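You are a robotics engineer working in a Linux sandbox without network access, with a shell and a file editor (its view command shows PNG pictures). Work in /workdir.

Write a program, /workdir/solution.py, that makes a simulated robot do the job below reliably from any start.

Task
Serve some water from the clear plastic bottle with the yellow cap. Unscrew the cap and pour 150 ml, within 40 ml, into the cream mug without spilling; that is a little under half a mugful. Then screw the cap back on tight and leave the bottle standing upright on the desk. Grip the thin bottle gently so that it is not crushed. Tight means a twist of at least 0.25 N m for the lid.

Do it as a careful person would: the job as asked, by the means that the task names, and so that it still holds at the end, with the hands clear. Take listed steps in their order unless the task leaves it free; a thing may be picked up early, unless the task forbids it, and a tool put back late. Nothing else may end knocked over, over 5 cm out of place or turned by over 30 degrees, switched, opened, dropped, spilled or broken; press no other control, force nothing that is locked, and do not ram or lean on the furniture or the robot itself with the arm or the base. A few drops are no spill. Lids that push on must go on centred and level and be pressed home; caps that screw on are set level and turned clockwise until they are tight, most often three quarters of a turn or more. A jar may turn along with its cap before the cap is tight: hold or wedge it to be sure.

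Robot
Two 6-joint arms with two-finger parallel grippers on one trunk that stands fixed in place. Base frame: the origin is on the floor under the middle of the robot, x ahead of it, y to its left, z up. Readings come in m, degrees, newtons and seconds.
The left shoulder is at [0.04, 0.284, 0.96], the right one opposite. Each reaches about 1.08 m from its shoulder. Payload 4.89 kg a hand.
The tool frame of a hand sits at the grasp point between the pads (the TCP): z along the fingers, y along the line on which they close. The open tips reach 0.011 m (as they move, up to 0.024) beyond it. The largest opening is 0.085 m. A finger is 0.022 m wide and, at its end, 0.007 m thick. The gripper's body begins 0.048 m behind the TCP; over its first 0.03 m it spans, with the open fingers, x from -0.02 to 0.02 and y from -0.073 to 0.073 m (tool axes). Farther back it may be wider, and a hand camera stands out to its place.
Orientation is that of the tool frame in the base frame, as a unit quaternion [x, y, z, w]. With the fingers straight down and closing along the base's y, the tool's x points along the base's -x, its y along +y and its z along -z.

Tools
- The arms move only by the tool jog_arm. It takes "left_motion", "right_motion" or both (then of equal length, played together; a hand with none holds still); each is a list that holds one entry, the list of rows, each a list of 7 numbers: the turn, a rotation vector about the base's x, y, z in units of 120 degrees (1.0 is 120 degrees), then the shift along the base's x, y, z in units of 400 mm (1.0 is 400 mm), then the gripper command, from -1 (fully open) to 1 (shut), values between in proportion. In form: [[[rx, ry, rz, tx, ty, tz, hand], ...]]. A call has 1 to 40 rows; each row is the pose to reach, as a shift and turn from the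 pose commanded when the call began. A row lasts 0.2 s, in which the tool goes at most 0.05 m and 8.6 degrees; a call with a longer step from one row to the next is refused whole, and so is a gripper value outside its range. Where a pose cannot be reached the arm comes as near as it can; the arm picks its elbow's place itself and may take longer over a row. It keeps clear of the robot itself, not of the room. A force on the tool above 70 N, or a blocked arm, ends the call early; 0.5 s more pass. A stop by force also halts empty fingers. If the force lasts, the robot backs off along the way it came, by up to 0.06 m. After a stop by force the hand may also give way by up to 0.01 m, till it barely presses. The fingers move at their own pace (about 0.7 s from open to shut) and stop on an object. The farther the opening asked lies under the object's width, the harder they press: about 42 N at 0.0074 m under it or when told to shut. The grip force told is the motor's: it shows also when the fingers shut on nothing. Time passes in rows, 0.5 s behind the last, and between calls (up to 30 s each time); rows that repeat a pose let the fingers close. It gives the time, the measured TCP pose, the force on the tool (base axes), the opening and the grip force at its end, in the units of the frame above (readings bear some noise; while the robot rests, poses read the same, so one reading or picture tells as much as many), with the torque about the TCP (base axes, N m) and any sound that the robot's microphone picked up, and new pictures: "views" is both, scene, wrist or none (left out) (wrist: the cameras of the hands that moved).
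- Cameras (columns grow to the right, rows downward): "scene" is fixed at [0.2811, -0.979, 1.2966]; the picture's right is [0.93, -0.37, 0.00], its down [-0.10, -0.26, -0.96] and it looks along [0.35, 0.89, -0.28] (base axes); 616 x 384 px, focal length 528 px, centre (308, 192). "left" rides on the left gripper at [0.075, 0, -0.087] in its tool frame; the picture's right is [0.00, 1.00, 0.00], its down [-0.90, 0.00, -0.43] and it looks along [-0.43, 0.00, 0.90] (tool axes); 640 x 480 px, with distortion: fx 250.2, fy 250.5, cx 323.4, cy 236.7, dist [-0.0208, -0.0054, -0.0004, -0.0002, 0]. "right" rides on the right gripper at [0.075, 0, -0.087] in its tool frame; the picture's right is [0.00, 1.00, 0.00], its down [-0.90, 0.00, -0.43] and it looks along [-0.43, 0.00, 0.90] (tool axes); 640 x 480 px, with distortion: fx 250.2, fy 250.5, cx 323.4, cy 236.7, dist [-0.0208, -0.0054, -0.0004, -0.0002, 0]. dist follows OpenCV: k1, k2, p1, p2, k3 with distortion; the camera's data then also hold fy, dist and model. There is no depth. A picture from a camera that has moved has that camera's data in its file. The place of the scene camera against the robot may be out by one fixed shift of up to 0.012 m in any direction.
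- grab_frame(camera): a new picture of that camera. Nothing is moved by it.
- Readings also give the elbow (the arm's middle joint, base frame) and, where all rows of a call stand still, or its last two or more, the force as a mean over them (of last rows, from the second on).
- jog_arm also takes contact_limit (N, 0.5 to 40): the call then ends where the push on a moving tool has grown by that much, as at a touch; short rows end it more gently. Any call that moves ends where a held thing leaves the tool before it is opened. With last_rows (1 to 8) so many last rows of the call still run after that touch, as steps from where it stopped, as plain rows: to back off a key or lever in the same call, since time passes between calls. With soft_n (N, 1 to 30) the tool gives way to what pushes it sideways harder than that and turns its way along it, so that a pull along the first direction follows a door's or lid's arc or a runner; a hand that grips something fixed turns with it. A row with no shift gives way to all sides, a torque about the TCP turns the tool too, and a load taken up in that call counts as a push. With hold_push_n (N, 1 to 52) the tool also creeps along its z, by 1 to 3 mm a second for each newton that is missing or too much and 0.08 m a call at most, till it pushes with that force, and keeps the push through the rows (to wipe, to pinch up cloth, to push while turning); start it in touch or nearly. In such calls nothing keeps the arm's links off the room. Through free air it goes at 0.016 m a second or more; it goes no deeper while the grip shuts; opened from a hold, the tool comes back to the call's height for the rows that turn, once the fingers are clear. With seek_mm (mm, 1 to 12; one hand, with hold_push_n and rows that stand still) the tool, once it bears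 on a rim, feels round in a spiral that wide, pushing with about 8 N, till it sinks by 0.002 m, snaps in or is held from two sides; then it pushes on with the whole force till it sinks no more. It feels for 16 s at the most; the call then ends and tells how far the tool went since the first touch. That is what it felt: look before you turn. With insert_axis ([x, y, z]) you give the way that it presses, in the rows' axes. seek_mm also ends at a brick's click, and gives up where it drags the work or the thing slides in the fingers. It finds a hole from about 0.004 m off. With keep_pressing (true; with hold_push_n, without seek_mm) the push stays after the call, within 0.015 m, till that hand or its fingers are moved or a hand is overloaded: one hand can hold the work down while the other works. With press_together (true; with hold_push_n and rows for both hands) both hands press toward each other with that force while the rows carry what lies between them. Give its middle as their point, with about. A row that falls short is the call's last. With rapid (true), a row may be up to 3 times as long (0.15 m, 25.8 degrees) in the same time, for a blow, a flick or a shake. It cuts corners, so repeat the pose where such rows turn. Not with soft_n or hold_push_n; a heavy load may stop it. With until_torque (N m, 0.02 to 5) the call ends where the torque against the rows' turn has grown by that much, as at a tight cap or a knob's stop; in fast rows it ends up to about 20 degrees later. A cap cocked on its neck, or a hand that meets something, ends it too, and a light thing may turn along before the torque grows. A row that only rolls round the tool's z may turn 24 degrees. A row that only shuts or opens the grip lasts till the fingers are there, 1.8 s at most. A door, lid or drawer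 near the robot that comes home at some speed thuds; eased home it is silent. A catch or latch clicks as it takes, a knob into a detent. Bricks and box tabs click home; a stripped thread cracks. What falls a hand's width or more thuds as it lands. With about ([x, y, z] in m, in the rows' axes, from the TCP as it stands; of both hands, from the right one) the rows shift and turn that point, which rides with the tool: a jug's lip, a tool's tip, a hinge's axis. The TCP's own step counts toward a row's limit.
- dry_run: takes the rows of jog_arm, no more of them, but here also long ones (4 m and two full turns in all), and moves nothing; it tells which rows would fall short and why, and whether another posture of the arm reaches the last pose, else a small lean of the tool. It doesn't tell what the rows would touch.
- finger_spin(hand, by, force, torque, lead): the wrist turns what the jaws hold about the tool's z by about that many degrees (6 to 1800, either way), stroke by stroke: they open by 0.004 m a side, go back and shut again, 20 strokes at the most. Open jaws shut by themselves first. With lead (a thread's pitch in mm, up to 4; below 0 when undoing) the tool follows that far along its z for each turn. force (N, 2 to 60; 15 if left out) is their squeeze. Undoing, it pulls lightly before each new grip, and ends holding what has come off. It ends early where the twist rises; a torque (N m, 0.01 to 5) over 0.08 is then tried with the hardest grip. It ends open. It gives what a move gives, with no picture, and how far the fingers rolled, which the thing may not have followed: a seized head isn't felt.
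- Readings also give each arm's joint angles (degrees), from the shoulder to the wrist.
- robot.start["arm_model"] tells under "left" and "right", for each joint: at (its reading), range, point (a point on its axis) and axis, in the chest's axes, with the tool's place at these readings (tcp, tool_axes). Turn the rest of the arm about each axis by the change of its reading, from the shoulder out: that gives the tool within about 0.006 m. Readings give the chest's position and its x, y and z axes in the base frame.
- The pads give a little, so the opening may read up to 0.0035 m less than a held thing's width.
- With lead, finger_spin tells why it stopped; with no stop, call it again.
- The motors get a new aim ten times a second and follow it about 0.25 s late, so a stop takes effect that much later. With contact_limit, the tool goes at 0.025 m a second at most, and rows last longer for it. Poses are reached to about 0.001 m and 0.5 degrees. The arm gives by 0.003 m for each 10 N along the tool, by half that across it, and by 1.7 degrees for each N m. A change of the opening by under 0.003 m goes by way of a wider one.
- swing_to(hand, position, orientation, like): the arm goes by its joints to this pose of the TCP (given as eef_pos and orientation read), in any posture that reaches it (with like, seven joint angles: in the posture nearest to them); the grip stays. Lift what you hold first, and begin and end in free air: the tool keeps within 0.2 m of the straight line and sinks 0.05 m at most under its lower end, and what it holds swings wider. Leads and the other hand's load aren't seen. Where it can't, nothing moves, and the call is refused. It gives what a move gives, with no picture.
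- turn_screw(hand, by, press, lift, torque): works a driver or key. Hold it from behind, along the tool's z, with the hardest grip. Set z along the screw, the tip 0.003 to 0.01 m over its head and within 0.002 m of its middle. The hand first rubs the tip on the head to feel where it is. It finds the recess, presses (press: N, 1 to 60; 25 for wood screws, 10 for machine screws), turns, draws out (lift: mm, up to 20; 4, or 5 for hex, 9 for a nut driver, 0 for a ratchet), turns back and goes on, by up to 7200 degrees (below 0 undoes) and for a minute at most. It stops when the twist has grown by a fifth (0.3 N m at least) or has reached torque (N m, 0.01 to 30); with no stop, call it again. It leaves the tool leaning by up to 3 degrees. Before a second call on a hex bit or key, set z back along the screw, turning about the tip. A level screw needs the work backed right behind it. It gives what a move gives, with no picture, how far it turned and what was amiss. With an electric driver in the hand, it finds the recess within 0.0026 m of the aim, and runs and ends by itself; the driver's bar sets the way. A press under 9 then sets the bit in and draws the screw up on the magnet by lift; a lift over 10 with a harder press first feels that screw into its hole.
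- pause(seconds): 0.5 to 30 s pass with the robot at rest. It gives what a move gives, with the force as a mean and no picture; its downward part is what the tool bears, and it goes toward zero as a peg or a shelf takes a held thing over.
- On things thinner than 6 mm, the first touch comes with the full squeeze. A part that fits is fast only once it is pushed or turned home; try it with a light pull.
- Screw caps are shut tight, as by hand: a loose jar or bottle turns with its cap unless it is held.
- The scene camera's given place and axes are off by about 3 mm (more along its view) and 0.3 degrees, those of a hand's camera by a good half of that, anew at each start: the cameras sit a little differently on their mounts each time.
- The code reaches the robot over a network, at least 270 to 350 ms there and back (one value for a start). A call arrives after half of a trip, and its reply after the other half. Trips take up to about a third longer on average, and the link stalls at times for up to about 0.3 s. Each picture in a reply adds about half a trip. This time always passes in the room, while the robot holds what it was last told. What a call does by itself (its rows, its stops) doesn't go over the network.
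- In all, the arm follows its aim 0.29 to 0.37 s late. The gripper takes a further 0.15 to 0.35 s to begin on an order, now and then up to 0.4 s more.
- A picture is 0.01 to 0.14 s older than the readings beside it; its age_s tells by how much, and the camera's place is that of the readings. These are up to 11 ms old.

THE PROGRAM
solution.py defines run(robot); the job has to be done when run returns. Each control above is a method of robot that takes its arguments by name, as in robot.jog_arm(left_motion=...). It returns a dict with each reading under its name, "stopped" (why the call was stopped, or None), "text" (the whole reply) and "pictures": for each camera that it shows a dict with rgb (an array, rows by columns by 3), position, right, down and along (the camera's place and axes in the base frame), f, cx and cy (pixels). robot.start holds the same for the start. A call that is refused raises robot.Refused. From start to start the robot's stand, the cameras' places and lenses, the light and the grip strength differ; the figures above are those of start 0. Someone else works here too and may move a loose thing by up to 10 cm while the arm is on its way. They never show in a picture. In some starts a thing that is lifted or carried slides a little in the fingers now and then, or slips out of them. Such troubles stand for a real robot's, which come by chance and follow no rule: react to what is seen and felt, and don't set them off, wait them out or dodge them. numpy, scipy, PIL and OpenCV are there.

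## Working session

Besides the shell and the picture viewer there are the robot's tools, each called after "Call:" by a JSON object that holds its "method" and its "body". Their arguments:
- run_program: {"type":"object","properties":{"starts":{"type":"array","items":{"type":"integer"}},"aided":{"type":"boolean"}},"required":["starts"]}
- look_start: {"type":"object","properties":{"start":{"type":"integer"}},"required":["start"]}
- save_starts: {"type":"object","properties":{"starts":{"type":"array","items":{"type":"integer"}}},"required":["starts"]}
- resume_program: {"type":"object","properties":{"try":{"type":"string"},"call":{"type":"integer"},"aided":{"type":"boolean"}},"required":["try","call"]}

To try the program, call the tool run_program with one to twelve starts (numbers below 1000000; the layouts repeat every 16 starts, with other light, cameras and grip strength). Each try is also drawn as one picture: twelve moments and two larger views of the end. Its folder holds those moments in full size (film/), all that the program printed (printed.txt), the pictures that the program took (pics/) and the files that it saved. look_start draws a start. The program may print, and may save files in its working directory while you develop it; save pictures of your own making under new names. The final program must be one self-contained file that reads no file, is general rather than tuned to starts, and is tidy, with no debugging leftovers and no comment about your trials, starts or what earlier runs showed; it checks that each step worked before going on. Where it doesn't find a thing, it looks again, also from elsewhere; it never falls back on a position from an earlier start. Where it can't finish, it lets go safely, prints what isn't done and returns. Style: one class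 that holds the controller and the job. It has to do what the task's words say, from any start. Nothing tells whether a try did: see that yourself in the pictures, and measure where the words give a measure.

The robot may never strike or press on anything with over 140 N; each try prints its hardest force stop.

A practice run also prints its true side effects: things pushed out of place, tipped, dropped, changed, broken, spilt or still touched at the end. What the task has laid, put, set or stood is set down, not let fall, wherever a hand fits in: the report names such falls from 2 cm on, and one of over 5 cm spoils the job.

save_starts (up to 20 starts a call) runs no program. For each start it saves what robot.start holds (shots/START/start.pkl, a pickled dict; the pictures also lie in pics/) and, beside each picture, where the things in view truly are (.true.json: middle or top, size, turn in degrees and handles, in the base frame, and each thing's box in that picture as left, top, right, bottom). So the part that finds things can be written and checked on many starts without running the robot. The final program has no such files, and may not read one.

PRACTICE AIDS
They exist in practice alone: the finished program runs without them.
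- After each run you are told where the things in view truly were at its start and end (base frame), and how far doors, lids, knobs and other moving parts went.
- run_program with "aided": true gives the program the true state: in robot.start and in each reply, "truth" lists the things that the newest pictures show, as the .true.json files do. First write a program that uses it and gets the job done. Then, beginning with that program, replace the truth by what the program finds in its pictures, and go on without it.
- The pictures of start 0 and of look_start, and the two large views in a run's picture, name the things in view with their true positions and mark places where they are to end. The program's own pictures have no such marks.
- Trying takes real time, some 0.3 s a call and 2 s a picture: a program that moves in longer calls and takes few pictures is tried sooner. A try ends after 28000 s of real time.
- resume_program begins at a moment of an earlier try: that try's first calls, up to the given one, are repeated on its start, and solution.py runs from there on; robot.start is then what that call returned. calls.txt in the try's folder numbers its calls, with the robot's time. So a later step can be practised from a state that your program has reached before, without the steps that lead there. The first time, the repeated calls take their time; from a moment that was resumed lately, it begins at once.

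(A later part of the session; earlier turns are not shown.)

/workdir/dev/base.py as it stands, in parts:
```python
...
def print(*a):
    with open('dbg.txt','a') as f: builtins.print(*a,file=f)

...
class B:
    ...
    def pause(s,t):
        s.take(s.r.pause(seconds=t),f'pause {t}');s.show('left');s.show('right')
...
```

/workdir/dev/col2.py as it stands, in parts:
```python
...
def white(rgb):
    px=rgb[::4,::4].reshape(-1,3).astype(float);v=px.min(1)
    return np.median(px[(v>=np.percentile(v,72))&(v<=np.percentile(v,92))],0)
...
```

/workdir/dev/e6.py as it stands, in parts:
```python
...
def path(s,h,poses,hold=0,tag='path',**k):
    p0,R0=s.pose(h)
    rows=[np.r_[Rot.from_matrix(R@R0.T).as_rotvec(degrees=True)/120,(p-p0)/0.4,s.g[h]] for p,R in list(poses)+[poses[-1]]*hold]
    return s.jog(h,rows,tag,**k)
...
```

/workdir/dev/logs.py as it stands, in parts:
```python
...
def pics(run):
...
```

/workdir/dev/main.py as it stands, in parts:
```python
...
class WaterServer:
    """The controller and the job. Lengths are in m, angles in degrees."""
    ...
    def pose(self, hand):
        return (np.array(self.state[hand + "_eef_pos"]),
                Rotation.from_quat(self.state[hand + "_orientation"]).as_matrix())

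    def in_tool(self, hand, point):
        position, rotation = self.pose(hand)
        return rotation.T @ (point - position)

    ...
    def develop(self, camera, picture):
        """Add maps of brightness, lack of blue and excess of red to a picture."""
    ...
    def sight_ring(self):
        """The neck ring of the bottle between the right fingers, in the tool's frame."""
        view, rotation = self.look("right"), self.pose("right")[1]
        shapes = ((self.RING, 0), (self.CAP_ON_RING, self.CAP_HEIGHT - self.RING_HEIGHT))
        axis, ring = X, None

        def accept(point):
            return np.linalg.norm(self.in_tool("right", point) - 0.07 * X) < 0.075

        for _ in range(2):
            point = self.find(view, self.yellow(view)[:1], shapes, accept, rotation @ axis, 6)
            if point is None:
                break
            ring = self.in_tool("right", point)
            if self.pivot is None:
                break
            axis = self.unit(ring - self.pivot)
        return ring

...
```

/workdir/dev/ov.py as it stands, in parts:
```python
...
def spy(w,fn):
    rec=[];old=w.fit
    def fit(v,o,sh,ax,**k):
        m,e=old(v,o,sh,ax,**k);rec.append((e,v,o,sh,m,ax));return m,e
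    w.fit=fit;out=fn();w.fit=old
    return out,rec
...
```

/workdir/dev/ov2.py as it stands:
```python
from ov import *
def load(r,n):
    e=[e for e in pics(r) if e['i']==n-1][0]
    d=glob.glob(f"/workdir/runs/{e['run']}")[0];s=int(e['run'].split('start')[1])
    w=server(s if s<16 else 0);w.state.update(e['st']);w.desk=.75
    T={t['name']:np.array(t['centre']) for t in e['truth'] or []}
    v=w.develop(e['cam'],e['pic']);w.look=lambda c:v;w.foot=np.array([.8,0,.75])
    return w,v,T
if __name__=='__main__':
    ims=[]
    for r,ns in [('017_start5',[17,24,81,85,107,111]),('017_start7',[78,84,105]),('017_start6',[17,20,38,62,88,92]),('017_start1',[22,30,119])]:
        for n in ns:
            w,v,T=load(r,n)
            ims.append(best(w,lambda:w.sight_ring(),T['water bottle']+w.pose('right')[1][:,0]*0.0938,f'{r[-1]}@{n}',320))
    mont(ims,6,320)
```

```bash
cd /workdir; cut -c1-230 runs/017_start6/dbg.txt
```

```text
#1 t=3 watch/move/shift L [669.6, 146.6, 1166.3] F[-0.3, 0.0, 0.3] T0.0 w85.0 g0.1 j14 rg0.0  
    @3 note_bottle [795.1, 49.8, 964.8] lid:[800.0, 50.0, 960.0] yaw 0.0 tilt 0
    @3 sight_mug [739.9, 275.4, 754.3] mug:[740.0, 262.0, 797.0] yaw -90.0 tilt 0
#4 t=9 take_bottle R [655.7, -48.0, 1007.4] F[0.8, 0.1, -0.4] T0.01 w85.5 g0.0 j-0  
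    @6 note_bottle [796.7, 48.2, 961.3] lid:[800.0, 50.0, 960.0] yaw 0.0 tilt 0
    @6 sight_mug [741.5, 277.1, 750.8] mug:[740.0, 262.0, 797.0] yaw -90.0 tilt 0
#7 t=14 take_bottle/move/shift R [657.5, -48.2, 863.1] F[-0.1, -0.2, 0.2] T-0.01 w85.5 g0.2 j0  
    @9 note_bottle [796.8, 48.8, 963.1] lid:[800.0, 50.0, 960.0] yaw 0.0 tilt 0
    @9 sight_mug [740.6, 276.2, 752.6] mug:[740.0, 262.0, 797.0] yaw -90.0 tilt 0
#10 t=18 take_bottle/move/shift R [706.8, -16.0, 865.5] F[-0.3, -0.5, 0.7] T0.0 w85.5 g0.1 j0  
    @12 note_bottle [796.4, 48.5, 963.2] lid:[800.0, 50.0, 960.0] yaw 0.0 tilt 0
    @12 sight_mug [740.6, 276.3, 752.7] mug:[740.0, 262.0, 797.0] yaw -90.0 tilt 0
#13 t=22 take_bottle/move/shift R [743.2, 12.9, 866.1] F[0.0, -0.1, -1.3] T-0.02 w85.5 g0.1 j-0  
    @15 note_bottle [795.7, 48.1, 963.4] lid:[800.0, 50.0, 960.0] yaw 0.0 tilt 0
    @15 sight_mug [740.6, 276.1, 752.9] mug:[740.0, 262.0, 797.0] yaw -90.0 tilt 0
#16 t=27 take_bottle/move/shift R [795.9, 47.7, 865.8] F[0.2, 0.2, 0.7] T-0.02 w85.5 g0.0 j-0  
    @17 sight_ring [87.1, -0.2, -5.7] true mid [-9.8, 0.4, 4.7] wat:[800.0, 50.0, 856.0] yaw 0.0 tilt 0
#18 t=29 grip_bottle/set_opening/shift R [795.9, 47.6, 866.1] F[-0.19, -0.07, 0.08] T-0.03 w68.0 g0.1 j0  
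#19 t=32 squeeze/set_opening/shift R [795.9, 47.3, 866.2] F[-0.01, -0.19, 0.2] T-0.01 w61.4 g16.8 j0  
    @20 sight_ring [86.5, -1.4, -2.8] true mid [-10.2, 0.2, 4.9] wat:[800.0, 50.0, 856.0] yaw 0.0 tilt 0
    @20 working_spot [712.8, 66.9, 752.9]
#21 t=35 carry/move/shift R [795.9, 47.1, 896.1] F[-0.3, -0.4, -4.9] T0.01 w61.4 g16.2 j-0  
    @22 sight_ring [86.5, -1.7, -2.8] true mid [-10.1, -0.1, 5.0] wat:[800.0, 50.0, 886.0] yaw 0.0 tilt 0
#23 t=38 carry/move/shift R [756.1, 57.5, 898.1] F[-0.1, 0.2, -5.0] T0.0 w61.4 g16.5 j-0  
    @24 sight_ring [86.5, -1.1, -3.1] true mid [-10.1, 0.2, 4.7] wat:[760.0, 60.0, 888.0] yaw 1.0 tilt 0
#25 t=42 carry/move/shift R [715.1, 67.2, 896.1] F[0.1, -0.4, -5.3] T0.0 w61.4 g15.6 j-0  
    @26 sight_ring [86.7, -1.2, -3.3] true mid [-10.1, -0.1, 4.8] wat:[719.0, 70.0, 886.0] yaw 0.0 tilt 0
#27 t=44 stand_within_reach/stand_bottle/load R [715.1, 67.0, 896.0] F[-0.19, -0.06, -5.08] T0.03 w61.4 g16.2 j-0  
#28 t=46 stand_bottle/move/shift R [715.9, 67.3, 874.5] F[-0.8, -0.7, -5.4] T-0.01 w61.4 g16.2 j-0  
#29 t=49 stand_within_reach/stand_bottle/shift R [716.3, 67.5, 866.2] F[0.2, 0.4, -3.5] T-0.02 w61.4 g15.8 j-0 STOP row 6: touch 
#30 t=50 stand_within_reach/stand_bottle/shift R [716.2, 67.5, 866.1] F[-0.28, -0.56, -1.56] T0.02 w61.4 g16.4 j-0  
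#31 t=52 stand_within_reach/stand_bottle/shift R [716.2, 67.3, 866.1] F[-0.42, -0.55, 2.3] T-0.01 w61.4 g16.5 j0  
#32 t=55 stand_bottle/set_opening/shift R [716.2, 67.4, 866.1] F[0.0, -0.05, -0.83] T0.0 w70.3 g0.0 j0  
#33 t=57 stand_bottle/set_opening/shift R [716.2, 67.4, 866.1] F[-0.03, 0.09, 0.18] T-0.03 w80.3 g0.2 j0  
    @34 sight_ring [86.5, -0.4, -3.9] true mid [-10.1, 0.0, 4.6] wat:[720.0, 70.0, 856.0] yaw 0.0 tilt 0
#35 t=58 stand_bottle/move/shift R [712.9, 66.3, 865.0] F[0.2, 0.5, 0.0] T0.03 w80.3 g0.0 j-0  
#36 t=60 grip_bottle/set_opening/shift R [713.0, 66.2, 864.9] F[0.11, -0.15, -0.14] T0.0 w68.3 g0.1 j-0  
#37 t=63 squeeze/set_opening/shift R [713.1, 65.3, 865.1] F[0.45, -1.53, 1.32] T-0.02 w61.8 g15.8 j-0  
    @38 sight_ring [88.0, -0.8, 2.0] true mid [-8.1, 0.7, 9.2] wat:[721.0, 70.0, 857.0] yaw 0.0 tilt 0
#39 t=66 measure_cap/move/shift L [712.7, 66.2, 1032.4] F[0.5, 0.1, -0.5] T0.02 w85.0 g0.0 j18 rg16.2  
#40 t=67 measure_cap/roll_left/shift L [713.6, 67.3, 1032.4] F[-0.3, 0.0, 0.3] T-0.01 w85.0 g0.1 j12 rg16.0  
#42 t=71 measure_cap/roll_left/shift L [714.3, 67.0, 1033.4] F[-0.7, 0.7, 0.6] T0.01 w85.0 g0.1 j-168 rg16.9  
    @43 measure_cap [720.4, 70.8, 963.4] foot [714.3, 67.1, 752.9] lid:[720.0, 72.0, 960.0] yaw 0.0 tilt 0
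    @44 cap_gap 3.6 lid:[720.0, 72.0, 960.0] yaw 0.0 tilt 0 wat:[720.0, 71.0, 857.0] yaw 0.0 tilt 0
#45 t=75 unscrew/set_opening/shift L [714.3, 67.0, 1033.5] F[0.04, 0.0, 0.01] T0.01 w48.4 g0.1 j-168 rg16.4  
#46 t=77 grip_cap/move/shift L [720.4, 70.9, 975.3] F[-0.4, 0.4, 0.5] T0.03 w48.4 g0.1 j-168 rg16.4  
#47 t=78 grip_cap/move/shift L [720.4, 71.0, 976.6] F[-0.2, -0.2, 0.2] T0.01 w48.4 g0.0 j-168 rg16.1  
#48 t=80 grip_cap/set_opening/shift L [720.4, 70.8, 977.7] F[-0.23, 0.65, 0.43] T0.0 w31.3 g42.3 j-168 rg16.0  
    @49 sight_held_cap [-1.4, -0.2, 19.3] bias [0.0, 0.0, 0.0] true [-0.4, -0.1, 17.7] lid:[720.0, 71.0, 960.0] yaw 0.0 tilt 0
#50 t=84 unscrew/take_off_cap/shift L [720.3, 71.2, 978.1] F[-0.4, 1.1, -0.5] T-0.03 w31.3 g42.9 j-136 rg15.7  
#51 t=90 unscrew/take_off_cap/shift L [720.6, 70.8, 980.8] F[0.4, -0.8, 0.0] T0.01 w31.3 g43.1 j168 rg16.1  
#52 t=94 take_off_cap/cap_lifts/shift L [720.6, 71.0, 995.2] F[-0.7, 0.4, -0.4] T0.0 w31.3 g42.8 j168 rg15.7  
#53 t=96 unscrew/take_off_cap/shift L [720.8, 71.1, 1020.3] F[-0.8, -0.4, -0.3] T0.02 w31.3 g42.9 j168 rg16.3  
    @54 sight_held_cap [-0.3, 0.7, 17.7] bias [0.0, 0.0, 0.0] true [-0.7, 0.5, 17.3] lid:[720.0, 71.0, 1003.0] yaw -24.0 tilt 0
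#55 t=99 pour/roll_left/shift L [720.9, 71.1, 1020.1] F[-0.2, -0.5, -0.2] T0.0 w31.3 g43.2 j20 rg15.2  
#56 t=102 pass_mug/move/shift L [660.0, 275.8, 1033.0] F[0.2, 0.2, 0.6] T-0.01 w31.3 g43.1 j1 rg15.9  
#57 t=104 pass_mug/move/shift L [720.7, 446.5, 1033.6] F[-0.3, -0.3, 0.2] T0.04 w31.3 g43.0 j-14 rg16.3  
    @58 sight_held_cap [-1.0, -1.0, 14.1] bias [0.0, 0.0, 0.0] true [-0.3, 0.5, 13.6] lid:[721.0, 447.0, 1020.0] yaw -178.0 tilt 0
    @59 sight_mug [740.2, 277.4, 752.9] mug:[740.0, 262.0, 797.0] yaw -90.0 tilt 0
    @60 sight_ring [88.6, -0.9, 1.4] true mid [-8.0, 0.4, 9.0] wat:[720.0, 71.0, 857.0] yaw 0.0 tilt 0
#61 t=109 carry/move/shift R [713.3, 65.2, 895.7] F[0.2, -0.4, 1.9] T-0.03 w60.2 g11.0 j-0  
    @62 sight_ring [58.2, -0.9, -2.1] true mid [-38.6, -0.1, 8.5] wat:[720.0, 70.0, 857.0] yaw -4.0 tilt 0
#63 t=112 carry/stand_bottle/load R [713.3, 65.2, 895.6] F[-0.57, -0.77, 2.44] T0.01 w60.2 g10.1 j-0  
#64 t=114 stand_bottle/set_opening/shift R [713.0, 65.2, 894.7] F[0.11, -0.29, 0.25] T-0.02 w70.1 g0.1 j-0  
#65 t=116 stand_bottle/set_opening/shift R [712.9, 65.2, 894.6] F[0.26, -0.13, 0.12] T0.01 w80.5 g0.1 j-0  
    @66 sight_ring [59.6, -0.3, -3.1] true mid [-38.5, 0.1, 8.9] wat:[720.0, 70.0, 856.0] yaw -4.0 tilt 0
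#67 t=119 stand_bottle/move/shift R [710.7, 64.0, 865.0] F[-0.2, 0.5, 0.3] T0.02 w80.5 g0.1 j-0  
#68 t=121 grip_bottle/set_opening/shift R [710.7, 63.8, 865.2] F[0.18, 0.03, -0.06] T0.0 w68.4 g0.1 j0  
#69 t=123 squeeze/set_opening/shift R [710.6, 63.5, 865.3] F[-0.15, -0.45, -0.01] T0.03 w61.1 g15.0 j0  
    @70 sight_ring [88.2, -0.8, 3.5] true mid [-9.3, 0.1, 11.4] wat:[720.0, 70.0, 856.0] yaw -4.0 tilt 0
#71 t=125 carry/move/shift R [710.2, 63.6, 895.0] F[-0.5, 1.1, -4.6] T0.03 w61.1 g15.2 j-0  
    @72 sight_ring [88.4, -0.9, 3.8] true mid [-9.0, -0.2, 10.9] wat:[719.0, 70.0, 886.0] yaw -4.0 tilt 0
#73 t=130 carry/move/shift R [779.3, 92.8, 908.3] F[-0.1, -0.8, -5.0] T-0.01 w61.1 g15.3 j0  
    @74 sight_ring [88.5, -1.3, 3.1] true mid [-8.3, -0.4, 10.5] wat:[787.0, 100.0, 900.0] yaw 2.0 tilt 0
#75 t=135 carry/move/shift R [831.8, 143.4, 922.6] F[-0.1, 0.2, -6.1] T-0.02 w61.1 g15.8 j0  
    @76 sight_ring [88.4, -0.9, 3.2] true mid [-8.6, 0.4, 10.5] wat:[839.0, 151.0, 914.0] yaw 9.0 tilt 0
#77 t=139 carry/move/shift R [850.7, 195.6, 936.9] F[0.1, -0.8, -5.1] T-0.01 w61.1 g14.7 j0  
    @78 sight_ring [88.5, -0.9, 3.6] true mid [-8.9, -0.2, 11.3] wat:[857.0, 205.0, 928.0] yaw 16.0 tilt 0
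    @79 sight_mug [740.1, 277.4, 752.9] mug:[740.0, 262.0, 797.0] yaw -90.0 tilt 0
#80 t=144 pour/ready_to_pour/tilt_to R [849.6, 196.5, 931.3] F[0.7, 0.5, -4.3] T-0.01 w61.1 g15.7 j-28  
    @81 sight_ring [88.2, -0.9, 3.8] true mid [-9.2, -0.4, 10.7] wat:[859.0, 203.0, 923.0] yaw 19.0 tilt 28
    @82 sight_mug [740.4, 276.8, 752.9] mug:[740.0, 262.0, 797.0] yaw -90.0 tilt 0
#83 t=149 pour/ready_to_pour/tilt_to R [828.0, 210.7, 900.1] F[-0.5, -0.4, -4.4] T-0.01 w60.2 g12.8 j-55  
    @84 sight_ring [87.7, -0.7, 5.4] true mid [-10.2, -0.2, 11.0] wat:[841.0, 215.0, 894.0] yaw 26.0 tilt 54
    @85 sight_mug [740.5, 276.8, 752.9] mug:[740.0, 262.0, 797.0] yaw -90.0 tilt 0
#86 t=155 pour/load R [827.9, 210.8, 900.0] F[-0.06, -0.02, -5.01] T0.01 w60.2 g12.6 j-55  
#87 t=159 pour/tilt_to R [821.7, 215.8, 876.0] F[-0.9, -0.7, -4.1] T-0.02 w60.2 g12.6 j-80  
    @88 sight_ring [87.5, 0.0, 4.6] true mid [-9.8, -0.3, 11.4] wat:[836.0, 220.0, 874.0] yaw 46.0 tilt 79
#89 t=163 pour/served/load R [821.7, 215.9, 876.1] F[-0.08, 0.05, -4.01] T-0.01 w60.2 g12.5 j-80  
#90 t=166 pour/served/load R [821.7, 215.9, 876.1] F[0.16, 0.16, -4.01] T0.01 w60.2 g13.4 j-80  
    @90 served 102 ml at tilt 79.4 full 5.01
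#91 t=167 pour/tilt_to R [820.8, 216.5, 876.0] F[0.3, -0.2, -4.4] T0.0 w60.2 g12.8 j-83  
    @92 sight_ring [88.3, -0.8, 9.3] true mid [-9.8, 0.2, 10.9] wat:[835.0, 220.0, 875.0] yaw 49.0 tilt 83
#93 t=171 pour/served/load R [820.8, 216.4, 876.1] F[-0.19, 0.03, -3.48] T-0.04 w60.2 g12.5 j-83  
#94 t=174 pour/served/load R [820.9, 216.4, 876.1] F[-0.15, 0.11, -3.56] T-0.02 w60.2 g12.7 j-83  
    @94 served 148 ml at tilt 82.4 full 5.01
#95 t=176 pour/tilt_to R [828.6, 210.1, 901.6] F[0.5, -0.2, -3.2] T-0.04 w60.2 g12.4 j-54  
    @96 sight_ring [87.6, -0.3, 5.8] true mid [-9.9, -0.4, 10.5] wat:[841.0, 215.0, 896.0] yaw 28.0 tilt 55
#97 t=182 pour/load R [828.8, 209.9, 901.3] F[-0.05, 0.12, -3.14] T0.03 w60.2 g12.0 j-54  
#98 t=186 pour/right_bottle/tilt_to R [850.1, 196.0, 937.6] F[-0.1, 0.4, -2.8] T-0.02 w60.2 g12.1 j0  
    @99 sight_ring [87.2, -0.7, 3.8] true mid [-9.9, 0.4, 11.1] wat:[857.0, 205.0, 928.0] yaw 11.0 tilt 1
#100 t=190 carry/move/shift R [833.9, 143.2, 924.1] F[-0.8, -0.4, -3.1] T0.03 w60.2 g12.3 j-0  
    @101 sight_ring [87.3, -0.4, 4.4] true mid [-10.2, 0.1, 11.9] wat:[842.0, 152.0, 914.0] yaw 4.0 tilt 0
#102 t=195 carry/move/shift R [780.7, 92.5, 908.6] F[0.8, -0.3, -3.1] T0.01 w60.2 g12.1 j0  
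    @103 sight_ring [87.2, -0.6, 4.2] true mid [-9.7, -0.1, 11.1] wat:[789.0, 100.0, 899.0] yaw -2.0 tilt 0
#104 t=200 carry/move/shift R [710.7, 64.1, 896.8] F[-0.3, 0.6, -3.8] T-0.02 w60.2 g12.2 j0  
    @105 sight_ring [87.3, -0.3, 4.5] true mid [-9.9, -0.3, 11.5] wat:[720.0, 71.0, 887.0] yaw -9.0 tilt 0
#106 t=202 pour/stand_bottle/load R [710.9, 64.1, 897.0] F[-0.07, -0.02, -3.08] T-0.03 w60.2 g11.8 j0  
#107 t=204 stand_bottle/move/shift R [709.8, 64.6, 873.0] F[0.4, 0.0, -3.3] T0.0 w60.2 g11.7 j-0  
#108 t=206 pour/stand_bottle/shift R [710.2, 64.8, 866.1] F[0.0, -0.9, -3.4] T-0.03 w60.2 g12.0 j-0 STOP row 6: touch 
#109 t=208 pour/stand_bottle/shift R [710.4, 64.9, 866.0] F[-0.11, -0.13, -2.54] T0.0 w60.2 g11.6 j-0  
#110 t=210 pour/stand_bottle/shift R [710.4, 64.8, 866.0] F[-0.08, -0.19, -0.6] T-0.01 w60.2 g11.4 j-0  
#111 t=213 stand_bottle/set_opening/shift R [710.2, 64.8, 866.1] F[0.02, 0.0, -0.97] T-0.01 w70.1 g0.1 j-0  
#112 t=215 stand_bottle/set_opening/shift R [710.2, 64.8, 866.1] F[0.01, 0.06, 0.1] T-0.01 w79.9 g0.0 j-0  
    @113 sight_ring [87.0, 0.6, 2.2] true mid [-10.3, 1.3, 10.9] wat:[720.0, 70.0, 856.0] yaw -10.0 tilt 0
#114 t=217 stand_bottle/move/shift R [710.6, 65.3, 865.1] F[-0.2, -0.1, 0.8] T0.05 w79.9 g0.1 j0  
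#115 t=219 grip_bottle/set_opening/shift R [710.6, 65.3, 865.1] F[-0.04, 0.12, 0.13] T-0.04 w68.3 g0.1 j0  
#116 t=221 squeeze/set_opening/shift R [710.8, 65.0, 865.2] F[-0.08, -0.69, 1.77] T0.0 w60.3 g11.9 j0  
#117 t=222 squeeze/set_opening/shift R [710.8, 65.0, 865.2] F[-0.21, -0.77, 2.49] T-0.01 w60.3 g12.3 j0  
#118 t=224 squeeze/set_opening/shift R [710.6, 64.8, 865.2] F[-0.4, -0.73, 2.21] T-0.02 w60.0 g15.0 j0  
    @119 sight_ring [88.4, -0.8, 3.3] true mid [-8.2, 0.4, 11.3] wat:[720.0, 71.0, 857.0] yaw -10.0 tilt 0
#120 t=227 pass_mug/move/shift L [659.3, 276.1, 1034.2] F[-0.9, -0.6, -0.3] T-0.02 w31.3 g43.1 j1 rg15.2  
#121 t=230 pass_mug/move/shift L [720.8, 70.2, 1023.3] F[-0.7, 0.8, -0.4] T-0.02 w31.3 g42.8 j17 rg15.9  
    @122 sight_held_cap [-1.4, -0.8, 11.1] bias [0.0, 0.0, 0.0] true [-0.2, -0.2, 10.3] lid:[721.0, 70.0, 1013.0] yaw -179.0 tilt 0
#123 t=233 catch_thread/roll_left/shift L [720.6, 71.6, 1023.2] F[-0.1, -0.1, 0.6] T0.03 w31.3 g43.1 j168 rg15.4  
    @124 sight_held_cap [-0.4, 0.5, 8.6] bias [0.0, 0.0, 0.0] true [-0.7, -0.1, 8.2] lid:[720.0, 72.0, 1015.0] yaw -29.0 tilt 0
#125 t=236 seat_cap/move/shift L [720.0, 69.7, 1005.7] F[-0.6, 0.0, -0.6] T0.03 w31.3 g43.2 j169 rg15.7  
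    @126 sight_held_cap [-0.5, 0.1, 8.8] bias [0.0, 0.0, 0.0] true [-0.2, -0.2, 7.7] lid:[720.0, 70.0, 998.0] yaw -28.0 tilt 0
#127 t=238 seat_cap/move/shift L [720.2, 69.7, 997.5] F[-0.3, 0.7, 0.0] T0.01 w31.3 g43.4 j168 rg15.5  
#128 t=242 catch_thread/seat_cap/shift L [720.4, 70.4, 971.2] F[0.3, 0.6, 2.5] T-0.05 w31.3 g42.9 j168 rg15.6  
#129 t=246 screw_on/catch_thread/shift L [719.7, 70.5, 969.8] F[-1.5, 1.3, 4.2] T0.06 w31.3 g42.8 j48 rg16.2  
#130 t=247 catch_thread/cap_lifts/shift L [720.0, 70.5, 969.9] F[-0.4, 0.7, -0.3] T0.01 w31.3 g42.6 j48 rg16.1 STOP row 5: touch 
#131 t=252 screw_on/tighten/shift L [720.2, 70.5, 968.3] F[-0.5, 1.4, -0.2] T-0.22 w31.3 g42.8 j-84 rg15.6 STOP row 20: the torque grew by the amount asked 
#132 t=254 screw_on/tighten/shift L [720.4, 70.5, 968.3] F[-0.02, -0.22, -0.21] T0.22 w31.3 g43.0 j-86 rg15.6  
#133 t=256 screw_on/tighten/shift L [720.4, 70.6, 968.2] F[-0.25, -0.15, 0.02] T0.28 w31.3 g43.1 j-90 rg15.9  
#134 t=258 screw_on/tighten/shift L [720.5, 70.6, 968.2] F[0.08, -0.22, -0.36] T0.37 w31.3 g43.1 j-95 rg15.7  
#135 t=259 screw_on/tighten/shift L [720.4, 70.6, 968.2] F[-0.34, -0.42, -0.45] T0.44 w31.3 g42.9 j-97 rg15.7  
#136 t=261 screw_on/set_opening/shift L [720.4, 70.6, 968.2] F[0.09, 0.09, -0.07] T0.03 w47.5 g0.1 j-97 rg15.4  
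#137 t=263 screw_on/shift L [720.4, 70.4, 1018.3] F[0.1, 0.1, 0.3] T-0.01 w47.5 g0.0 j-97 rg15.7  
    @138 sight_ring [87.5, -0.7, 3.3] true mid [-8.4, -0.1, 10.9] wat:[720.0, 71.0, 857.0] yaw -10.0 tilt 0
    @139 cap_gap 3.6 lid:[720.0, 70.0, 960.0] yaw 67.0 tilt 0 wat:[720.0, 71.0, 857.0] yaw -10.0 tilt 0
#140 t=266 let_go/set_opening/shift R [711.1, 64.6, 865.4] F[-0.16, 0.02, -0.14] T0.0 w85.4 g0.0 j0  
#141 t=269 let_go/shift R [612.7, -4.4, 865.1] F[-0.4, -0.3, 1.3] T-0.01 w85.4 g0.1 j0  
#142 t=270 let_go/shift L [720.2, 70.4, 1058.3] F[-0.3, 0.7, -0.2] T-0.02 w47.5 g0.0 j-97 rg0.0  
```

```bash
cd /workdir; sed -n 80,100p runs/017_start6/calls.txt | cut -c1-150; cat > solution.py <<'EOF'
import numpy as np
def run(robot):
    for s,n in ((1,12),(4,10),(12,6),(30,3)):
        v=[robot.pause(seconds=s) for _ in range(n)]
        f=np.array([r['right_mean force'] for r in v])
        print(s,f[:,2].round(2).tolist(),'mean',f.mean(0).round(3),'sd',f.std(0,ddof=1).round(3))
    print(v[-1]['text'])
EOF
```

```text
80 144.1 s jog_arm
81 144.5 s grab_frame
82 145.2 s grab_frame
83 148.7 s jog_arm
84 149.1 s grab_frame
85 149.8 s grab_frame
86 155.1 s pause
87 159.3 s jog_arm
88 159.7 s grab_frame
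89 162.9 s pause
90 165.8 s pause
91 167.4 s jog_arm
92 167.7 s grab_frame
93 171.0 s pause
94 173.9 s pause
95 176.3 s jog_arm
96 176.6 s grab_frame
97 181.8 s pause
98 186.0 s jog_arm
99 186.4 s grab_frame
100 190.1 s jog_arm
```

Call:
{"method": "resume_program", "body": {"try": "017_start6", "call": 96}}

```text
start 6: the program ran to its end; ended at 412 s after 31 calls; force stops 0; side effects: bottle tipped; bottle is still touched; bottle/cap is still touched; picture: runs/018_start6/film.png
truly, at the start (base frame, m): water bottle middle [0.8, 0.05, 0.856], turned 0.0 degrees; mug middle [0.74, 0.262, 0.797], turned -90.0 degrees; lid middle [0.8, 0.05, 0.96], turned 0.0 degrees
truly, at the end (base frame, m): water bottle middle [0.842, 0.216, 0.896], turned 26.0 degrees; mug middle [0.74, 0.262, 0.797], turned -90.0 degrees; lid middle [0.72, 0.447, 1.019], turned -179.0 degrees; tape spindle middle [0.972, 0.087, 0.787], turned 90.0 degrees; empty tape core middle [0.972, 0.083, 0.787], turned 100.0 degrees; tape dispenser middle [0.962, 0.087, 0.776], turned -90.0 degrees; front right aerial middle [1.02, 0.453, 0.82], turned to -16.2 degrees (shut 0.0, open -75.0); network cable middle [1.111, 0.165, 0.745]; right aerial middle [1.108, 0.412, 0.824], turned to -5.1 degrees (shut 0.0, open -75.0); adapter lead plug middle [1.111, 0.372, 0.763], turned -149.0 degrees; power adapter middle [1.148, 0.311, 0.764], turned -59.0 degrees; adapter cord middle [1.134, 0.352, 0.753]; mains cord middle [1.169, 0.276, 0.746]; network plug middle [1.026, 0.529, 0.779], turned -99.0 degrees; rear right aerial middle [1.196, 0.405, 0.826], turned to 8.5 degrees (shut 0.0, open 75.0); sticky note middle [1.09, 0.565, 0.814], turned -88.0 degrees
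truly, parts that move: cable flap turns from 0 (shut) to 100 (open) degrees: 27 at the start, 27 to 27 on the way, 27 at the end; front right aerial turns from 0 (shut) to -75 (open) degrees: -16.2 at the start, -16.2 to -16.2 on the way, -16.2 at the end; right aerial turns from 0 (shut) to -75 (open) degrees: -5.1 at the start, -5.1 to -5.1 on the way, -5.1 at the end; rear right aerial turns from 0 (shut) to 75 (open) degrees: 8.5 at the start, 8.5 to 8.5 on the way, 8.5 at the end
1 [-3.35, -3.49, -3.56, -3.22, -3.31, -3.2, -3.18, -3.3, -3.21, -3.24, -3.23, -3.3] mean [-0.027 -0.027 -3.299] sd [0.101 0.145 0.118]
4 [-3.19, -3.27, -3.26, -3.21, -3.44, -3.26, -3.47, -3.19, -3.37, -3.26] mean [ 0.007 -0.033 -3.292] sd [0.055 0.084 0.1  ]
12 [-3.31, -3.27, -3.4, -3.35, -3.31, -3.28] mean [ 0.015  0.025 -3.32 ] sd [0.04  0.069 0.048]
30 [-3.32, -3.32, -3.27] mean [ 0.03   0.01  -3.303] sd [0.01  0.044 0.029]
time_s: 411.5
left_eef_pos: [0.7206, 0.4468, 1.0336]
left_orientation: [0.002, 1.0, 0.002, -0.002]
left_contact_force: [-0.2, 0.4, -0.7]
left_mean force: [0.03, -0.08, -0.03]
left_wrist_torque: [-0.03, -0.02, -0.02]
left_width: 0.0312
left_grasp_force: 43.4
left_joint angles: [-13.9, 22.7, 0.0, 78.5, 101.0, 90.2, -14.1]
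left_elbow: [0.222, 0.4519, 1.3529]
right_eef_pos: [0.8289, 0.2101, 0.9006]
right_orientation: [0.381, 0.578, 0.721, -0.017]
right_contact_force: [-0.2, -0.1, -3.6]
right_mean force: [0.02, -0.04, -3.27]
right_wrist_torque: [0.06, 0.14, 0.0]
right_width: 0.0607
right_grasp_force: 13.3
right_joint angles: [23.5, 65.7, 0.0, 45.8, 24.3, -55.6, -53.7]
right_elbow: [0.4109, -0.2604, 1.1358]
chest position: [0.0003, 0.0001, 0.9599]
chest axes: [[1.0, 0.0, -0.0001], [0.0, 1.0, 0.0], [0.0001, 0.0, 1.0]]
```

```bash
cd /workdir; cat > dev/ev_ring.py <<'EOF'
from ov import *
import importlib,os
from multiprocessing import Pool
def startof(run):
    return int(run.split('start')[1])
def srv(run):
    s=startof(run);f=f'/workdir/runs/{run}/start.pkl'
    if os.path.exists(f): st=pickle.load(open(f,'rb'))
    else: st=pickle.load(open(f'/workdir/shots/{s}/start.pkl','rb'))
    return WaterServer(types.SimpleNamespace(start=st))
def one(run):
    w=srv(run);out=[]
    for e in pics(run):
        if 'sight_ring' not in e['tag']: continue
        w.state.update(e['st']);T={t['name']:np.array(t['centre']) for t in e['truth'] or []}
        if 'water bottle' not in T: continue
        v=w.develop(e['cam'],e['pic']);w.look=lambda c:v
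        true=w.in_tool('right',T['water bottle'])+X*0.0938
        capon='lid' in T and np.linalg.norm(w.in_tool('right',T['lid'])-true)<0.02
        r,rec=spy(w,lambda:w.sight_ring())
        rec=[q for q in rec if q[4] is not None]
        es=min([q[0] for q in rec],default=9)
        tilt=np.degrees(np.arccos(w.pose('right')[1][2,0]))
        out.append((e['i']+1,capon,round(tilt),None if r is None else (r-true)*1000,es,true*1000))
    return run,out
if __name__=='__main__':
    runs=[os.path.basename(d) for a in sys.argv[1:] for d in sorted(glob.glob(f'/workdir/runs/{a}*'))]
    with Pool(4) as p:
        for run,out in p.map(one,runs):
            print(run)
            for name,sel in (('cap ',lambda o:o[1]),('off ',lambda o:not o[1] and o[2]<5),('tilt',lambda o:o[2]>=5)):
                S=[o for o in out if sel(o)]
                print('  ',name,' '.join('None' if o[3] is None else f"{o[3][2]:.1f}"+(f"({o[4]*1000:.0f})" if o[4]>0.0075 else '')+('s' if o[5][0]<75 else '') for o in S),'| xy',np.mean([o[3][:2] for o in S if o[3] is not None],0) if S else '')
EOF
nproc; python3 dev/ev_ring.py 016 017
```

```text
2
016_start0
   cap  -0.7 2.0 2.1 2.2 2.3 -0.8 0.9 1.3 | xy [-1.6  0.9]
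   off  0.4 0.9 0.2 0.4 0.8 1.0 0.2 0.1 0.6 -1.3 1.5 | xy [-1.4  0.8]
   tilt 0.8 1.5 1.2 0.9 1.3 | xy [-1.6  0.8]
017_start1
   cap  -3.2 -0.1 -1.6s -4.3s -0.6 -0.4 -1.2 -0.7 -2.0 -1.1 -1.5 | xy [ 0.6 -0.8]
   off  -1.8 -1.6 -2.5 -1.9 -1.3 -2.1 -2.4 -2.3 -2.1 -5.8 -0.3 | xy [ 1.2 -1.2]
   tilt -1.6 -1.3 -0.6 -1.5 -1.0 | xy [ 1.2 -1.3]
017_start2
   cap  -0.5 2.4 1.9 2.1 2.1 1.0 1.6 2.7 | xy [-0.9 -0.7]
   off  1.1 0.9 0.4 0.5 0.5 0.6 0.2 0.6 0.8 0.2 -2.5 3.0 | xy [-0.8 -0.7]
   tilt 1.0 1.8 1.4 1.2 1.7 | xy [-0.6 -0.3]
017_start4
   cap  -2.7 -0.0 -0.4 -1.0 0.2 -2.4 -0.5 -1.1 | xy [ 1.9 -1.6]
   off  -0.0 -2.2s -5.6s -1.2 -1.9s -5.0s 0.1 -1.2 -0.8 -1.5 -1.6 -1.0 -1.4 -0.7 -0.9 -2.4 -0.0 | xy [ 2.1 -1.6]
   tilt -0.7 0.1 -0.6 -1.3 -0.5 | xy [ 1.6 -1.4]
017_start5
   cap  -3.4 -0.4 0.1 0.1 -0.5 -2.7 0.5 -1.5 | xy [ 2.7 -0.2]
   off  0.0 -0.1 -0.3 -0.3 -0.2 0.5 -0.6 -0.3 0.2 -2.9 0.1 | xy [ 2.9 -0.4]
   tilt -0.1 0.7 15.7(10) 3.6(10) 1.2 | xy [ 4.8 -0.3]
017_start6
   cap  -10.4 -7.7 -7.8 -7.8 -8.2 -10.2 -7.1 -7.7 | xy [ 2.8 -1.1]
   off  -7.5 -11.3s -12.9s -7.9 -7.1 -7.4 -7.3 -7.7 -7.3 -7.6 -7.0 -7.1 -8.6 -8.0 | xy [ 3.4 -0.8]
   tilt -7.0 -5.7 -6.9 -2.0(15) -5.0 | xy [ 3.9 -0.3]
017_start7
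   cap  -0.3 2.2 3.4 2.2 2.8 0.7 3.7 1.7 | xy [-0.9  3. ]
   off  4.1 4.1 3.5 4.0 3.4 3.8 3.9 3.0 2.9 -0.3 1.9 | xy [-0.4  3.2]
   tilt 2.8 5.3 13.6(17) 7.0(11) 5.1 | xy [-0.3  2.4]
```

```bash
cd /workdir; sed -i 's/point = self.find(view, self.yellow(view)\[:1\], shapes, accept, rotation @ axis, 6)/point = self.find(view, self.yellow(view), shapes, accept, rotation @ axis, 6)/' dev/main.py; python3 dev/ev_ring.py 016 017; python3 dev/ov2.py
```

```text
016_start0
   cap  -0.7 2.0 2.1 2.2 2.3 -0.7 0.9 1.5 | xy [-1.6  0.9]
   off  0.4 0.9 0.2 0.4 0.8 1.0 0.2 0.1 0.6 -1.4 1.5 | xy [-1.4  0.8]
   tilt 0.8 0.5 0.6 0.9 0.4 | xy [-1.7  0.8]
017_start1
   cap  -3.2 -0.0 -2.0s -4.3s -0.6 -0.4 -1.2 -0.7 -2.0 -1.1 -1.5 | xy [ 0.6 -0.8]
   off  -1.8 -1.6 -2.5 -1.9 -1.3 -2.1 -2.4 -2.3 -2.1 -5.8 -0.3 | xy [ 1.2 -1.2]
   tilt -1.6 -1.8 -1.1 -1.5 -1.0 | xy [ 1.2 -1.3]
017_start2
   cap  -0.5 2.4 1.9 2.1 2.1 1.0 1.6 2.6 | xy [-0.9 -0.7]
   off  1.1 0.9 0.4 0.5 0.5 0.6 0.2 0.6 0.8 0.2 -2.5 3.0 | xy [-0.8 -0.7]
   tilt 0.9 0.9 0.8 0.7 0.8 | xy [-0.7 -0.4]
017_start4
   cap  -2.7 -0.0 -0.4 -1.0 0.2 -2.4 -0.5 -1.1 | xy [ 1.9 -1.6]
   off  -0.0 -3.9s -6.3s -1.3 -2.7s -5.0s 0.1 -1.2 -0.8 -1.5 -1.7 -1.0 -1.4 -0.7 -0.9 -2.4 -0.0 | xy [ 2.1 -1.6]
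   tilt -0.7 -0.7 -1.1 -1.6 -1.2 | xy [ 1.5 -1.5]
017_start5
   cap  -3.4 -0.4 0.1 0.1 -0.5 -2.7 0.5 -1.5 | xy [ 2.7 -0.2]
   off  -0.1 -0.1 -0.3 -0.5 -0.2 0.4 -0.6 -0.3 0.2 -2.9 0.1 | xy [ 2.9 -0.4]
   tilt -0.1 0.0 -0.5 0.6 0.5 | xy [4.  0.2]
017_start6
   cap  -10.4 -7.7 -7.8 -7.8 -8.2 -10.2 -7.2 -7.7 | xy [ 2.8 -1.1]
   off  -7.6 -11.3s -12.9s -7.9 -7.1 -7.4 -7.4 -7.7 -7.4 -7.7 -7.0 -7.1 -8.6 -8.0 | xy [ 3.4 -0.8]
   tilt -7.0 -6.9 -7.6 -6.7 -6.1 | xy [ 3.6 -0.3]
017_start7
   cap  -0.3 2.2 3.4 2.2 2.8 0.7 3.7 1.7 | xy [-0.9  3. ]
   off  4.1 4.1 3.5 4.0 3.4 3.8 3.8 3.0 2.9 -0.3 1.9 | xy [-0.4  3.2]
   tilt 2.8 4.3 8.3(10) 7.0(11) 5.1 | xy [-0.6  2.4]
```

View /workdir/dev/z.png

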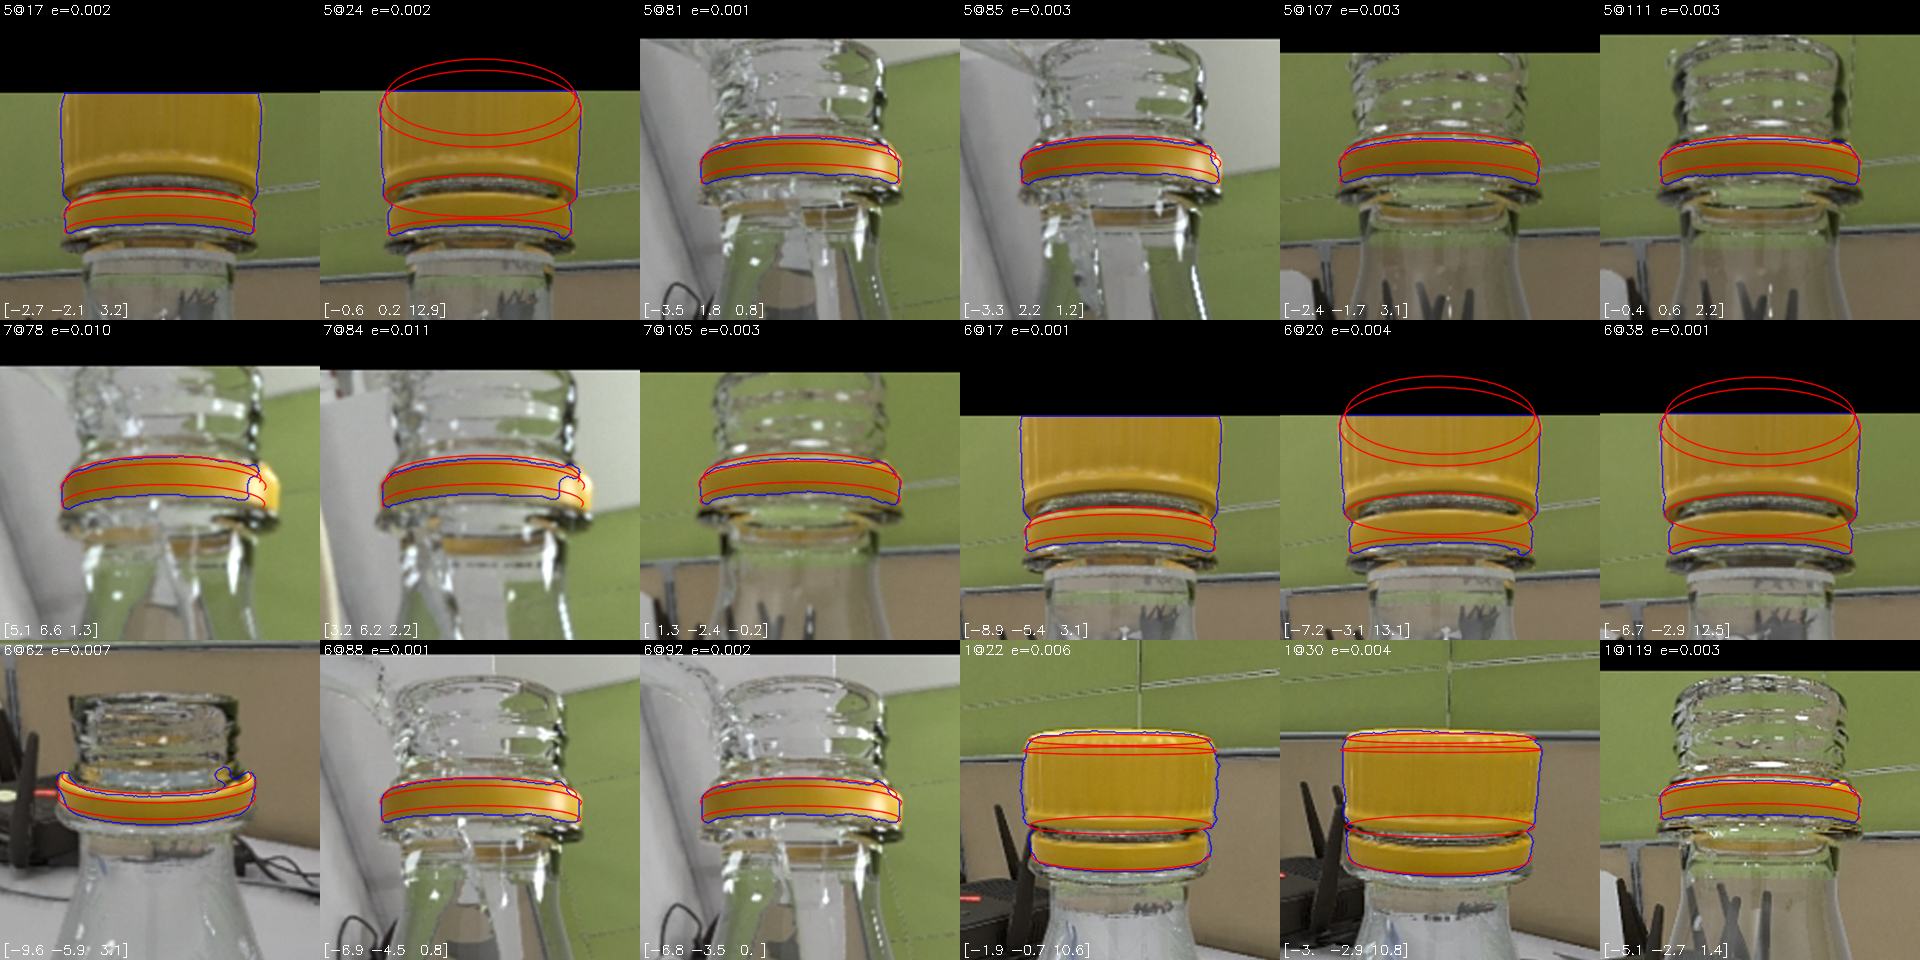

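```bash
cd /workdir; cat > dev/t.py <<'EOF'
from ov2 import *
for n in (78,84):
    w,v,T=load('017_start7',n)
    out,rec=spy(w,lambda:w.sight_ring());rec.sort(key=lambda r:r[0]);o=rec[0][2]
    x=int(o[:,0].max());y=int(o[:,1].mean())+1
    raw=(v['rgb']*w.white['right']).round().astype(int)
    print(w.white['right'])
    for xx in range(x-9,x+14,2): print(xx-x,raw[y,xx],f"lv {v['level'][y,xx]:.2f} wa {v['warmth'][y,xx]:.2f} re {v['redness'][y,xx]:.2f}")
EOF
python3 dev/t.py
```

```text
[128. 113. 107.]
-9 [162 119  49] lv 1.16 wa 0.60 re 0.18
-7 [173 132  69] lv 1.26 wa 0.49 re 0.15
-5 [187 146  93] lv 1.38 wa 0.38 re 0.12
-3 [200 160 110] lv 1.48 wa 0.31 re 0.10
-1 [204 164 116] lv 1.51 wa 0.30 re 0.09
1 [193 152  95] lv 1.42 wa 0.38 re 0.12
3 [183 139  72] lv 1.34 wa 0.49 re 0.15
5 [185 141  70] lv 1.36 wa 0.50 re 0.14
7 [193 154  86] lv 1.42 wa 0.44 re 0.10
9 [152 128  72] lv 1.16 wa 0.42 re 0.05
11 [106  99  53] lv 0.88 wa 0.42 re -0.05
13 [101 100  56] lv 0.83 wa 0.38 re -0.11
[128. 113. 107.]
-9 [171 132  75] lv 1.25 wa 0.45 re 0.14
-7 [183 144  93] lv 1.35 wa 0.36 re 0.11
-5 [192 154 104] lv 1.42 wa 0.33 re 0.10
-3 [189 150  96] lv 1.40 wa 0.37 re 0.11
-1 [181 139  78] lv 1.33 wa 0.44 re 0.13
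1 [188 146  89] lv 1.40 wa 0.39 re 0.12
3 [220 184 139] lv 1.63 wa 0.23 re 0.06
5 [202 174 141] lv 1.52 wa 0.16 re 0.03
7 [148 131 109] lv 1.19 wa 0.12 re 0.00
9 [143 129 113] lv 1.13 wa 0.07 re -0.02
11 [142 129 113] lv 1.13 wa 0.06 re -0.03
13 [143 131 114] lv 1.14 wa 0.06 re -0.03
```

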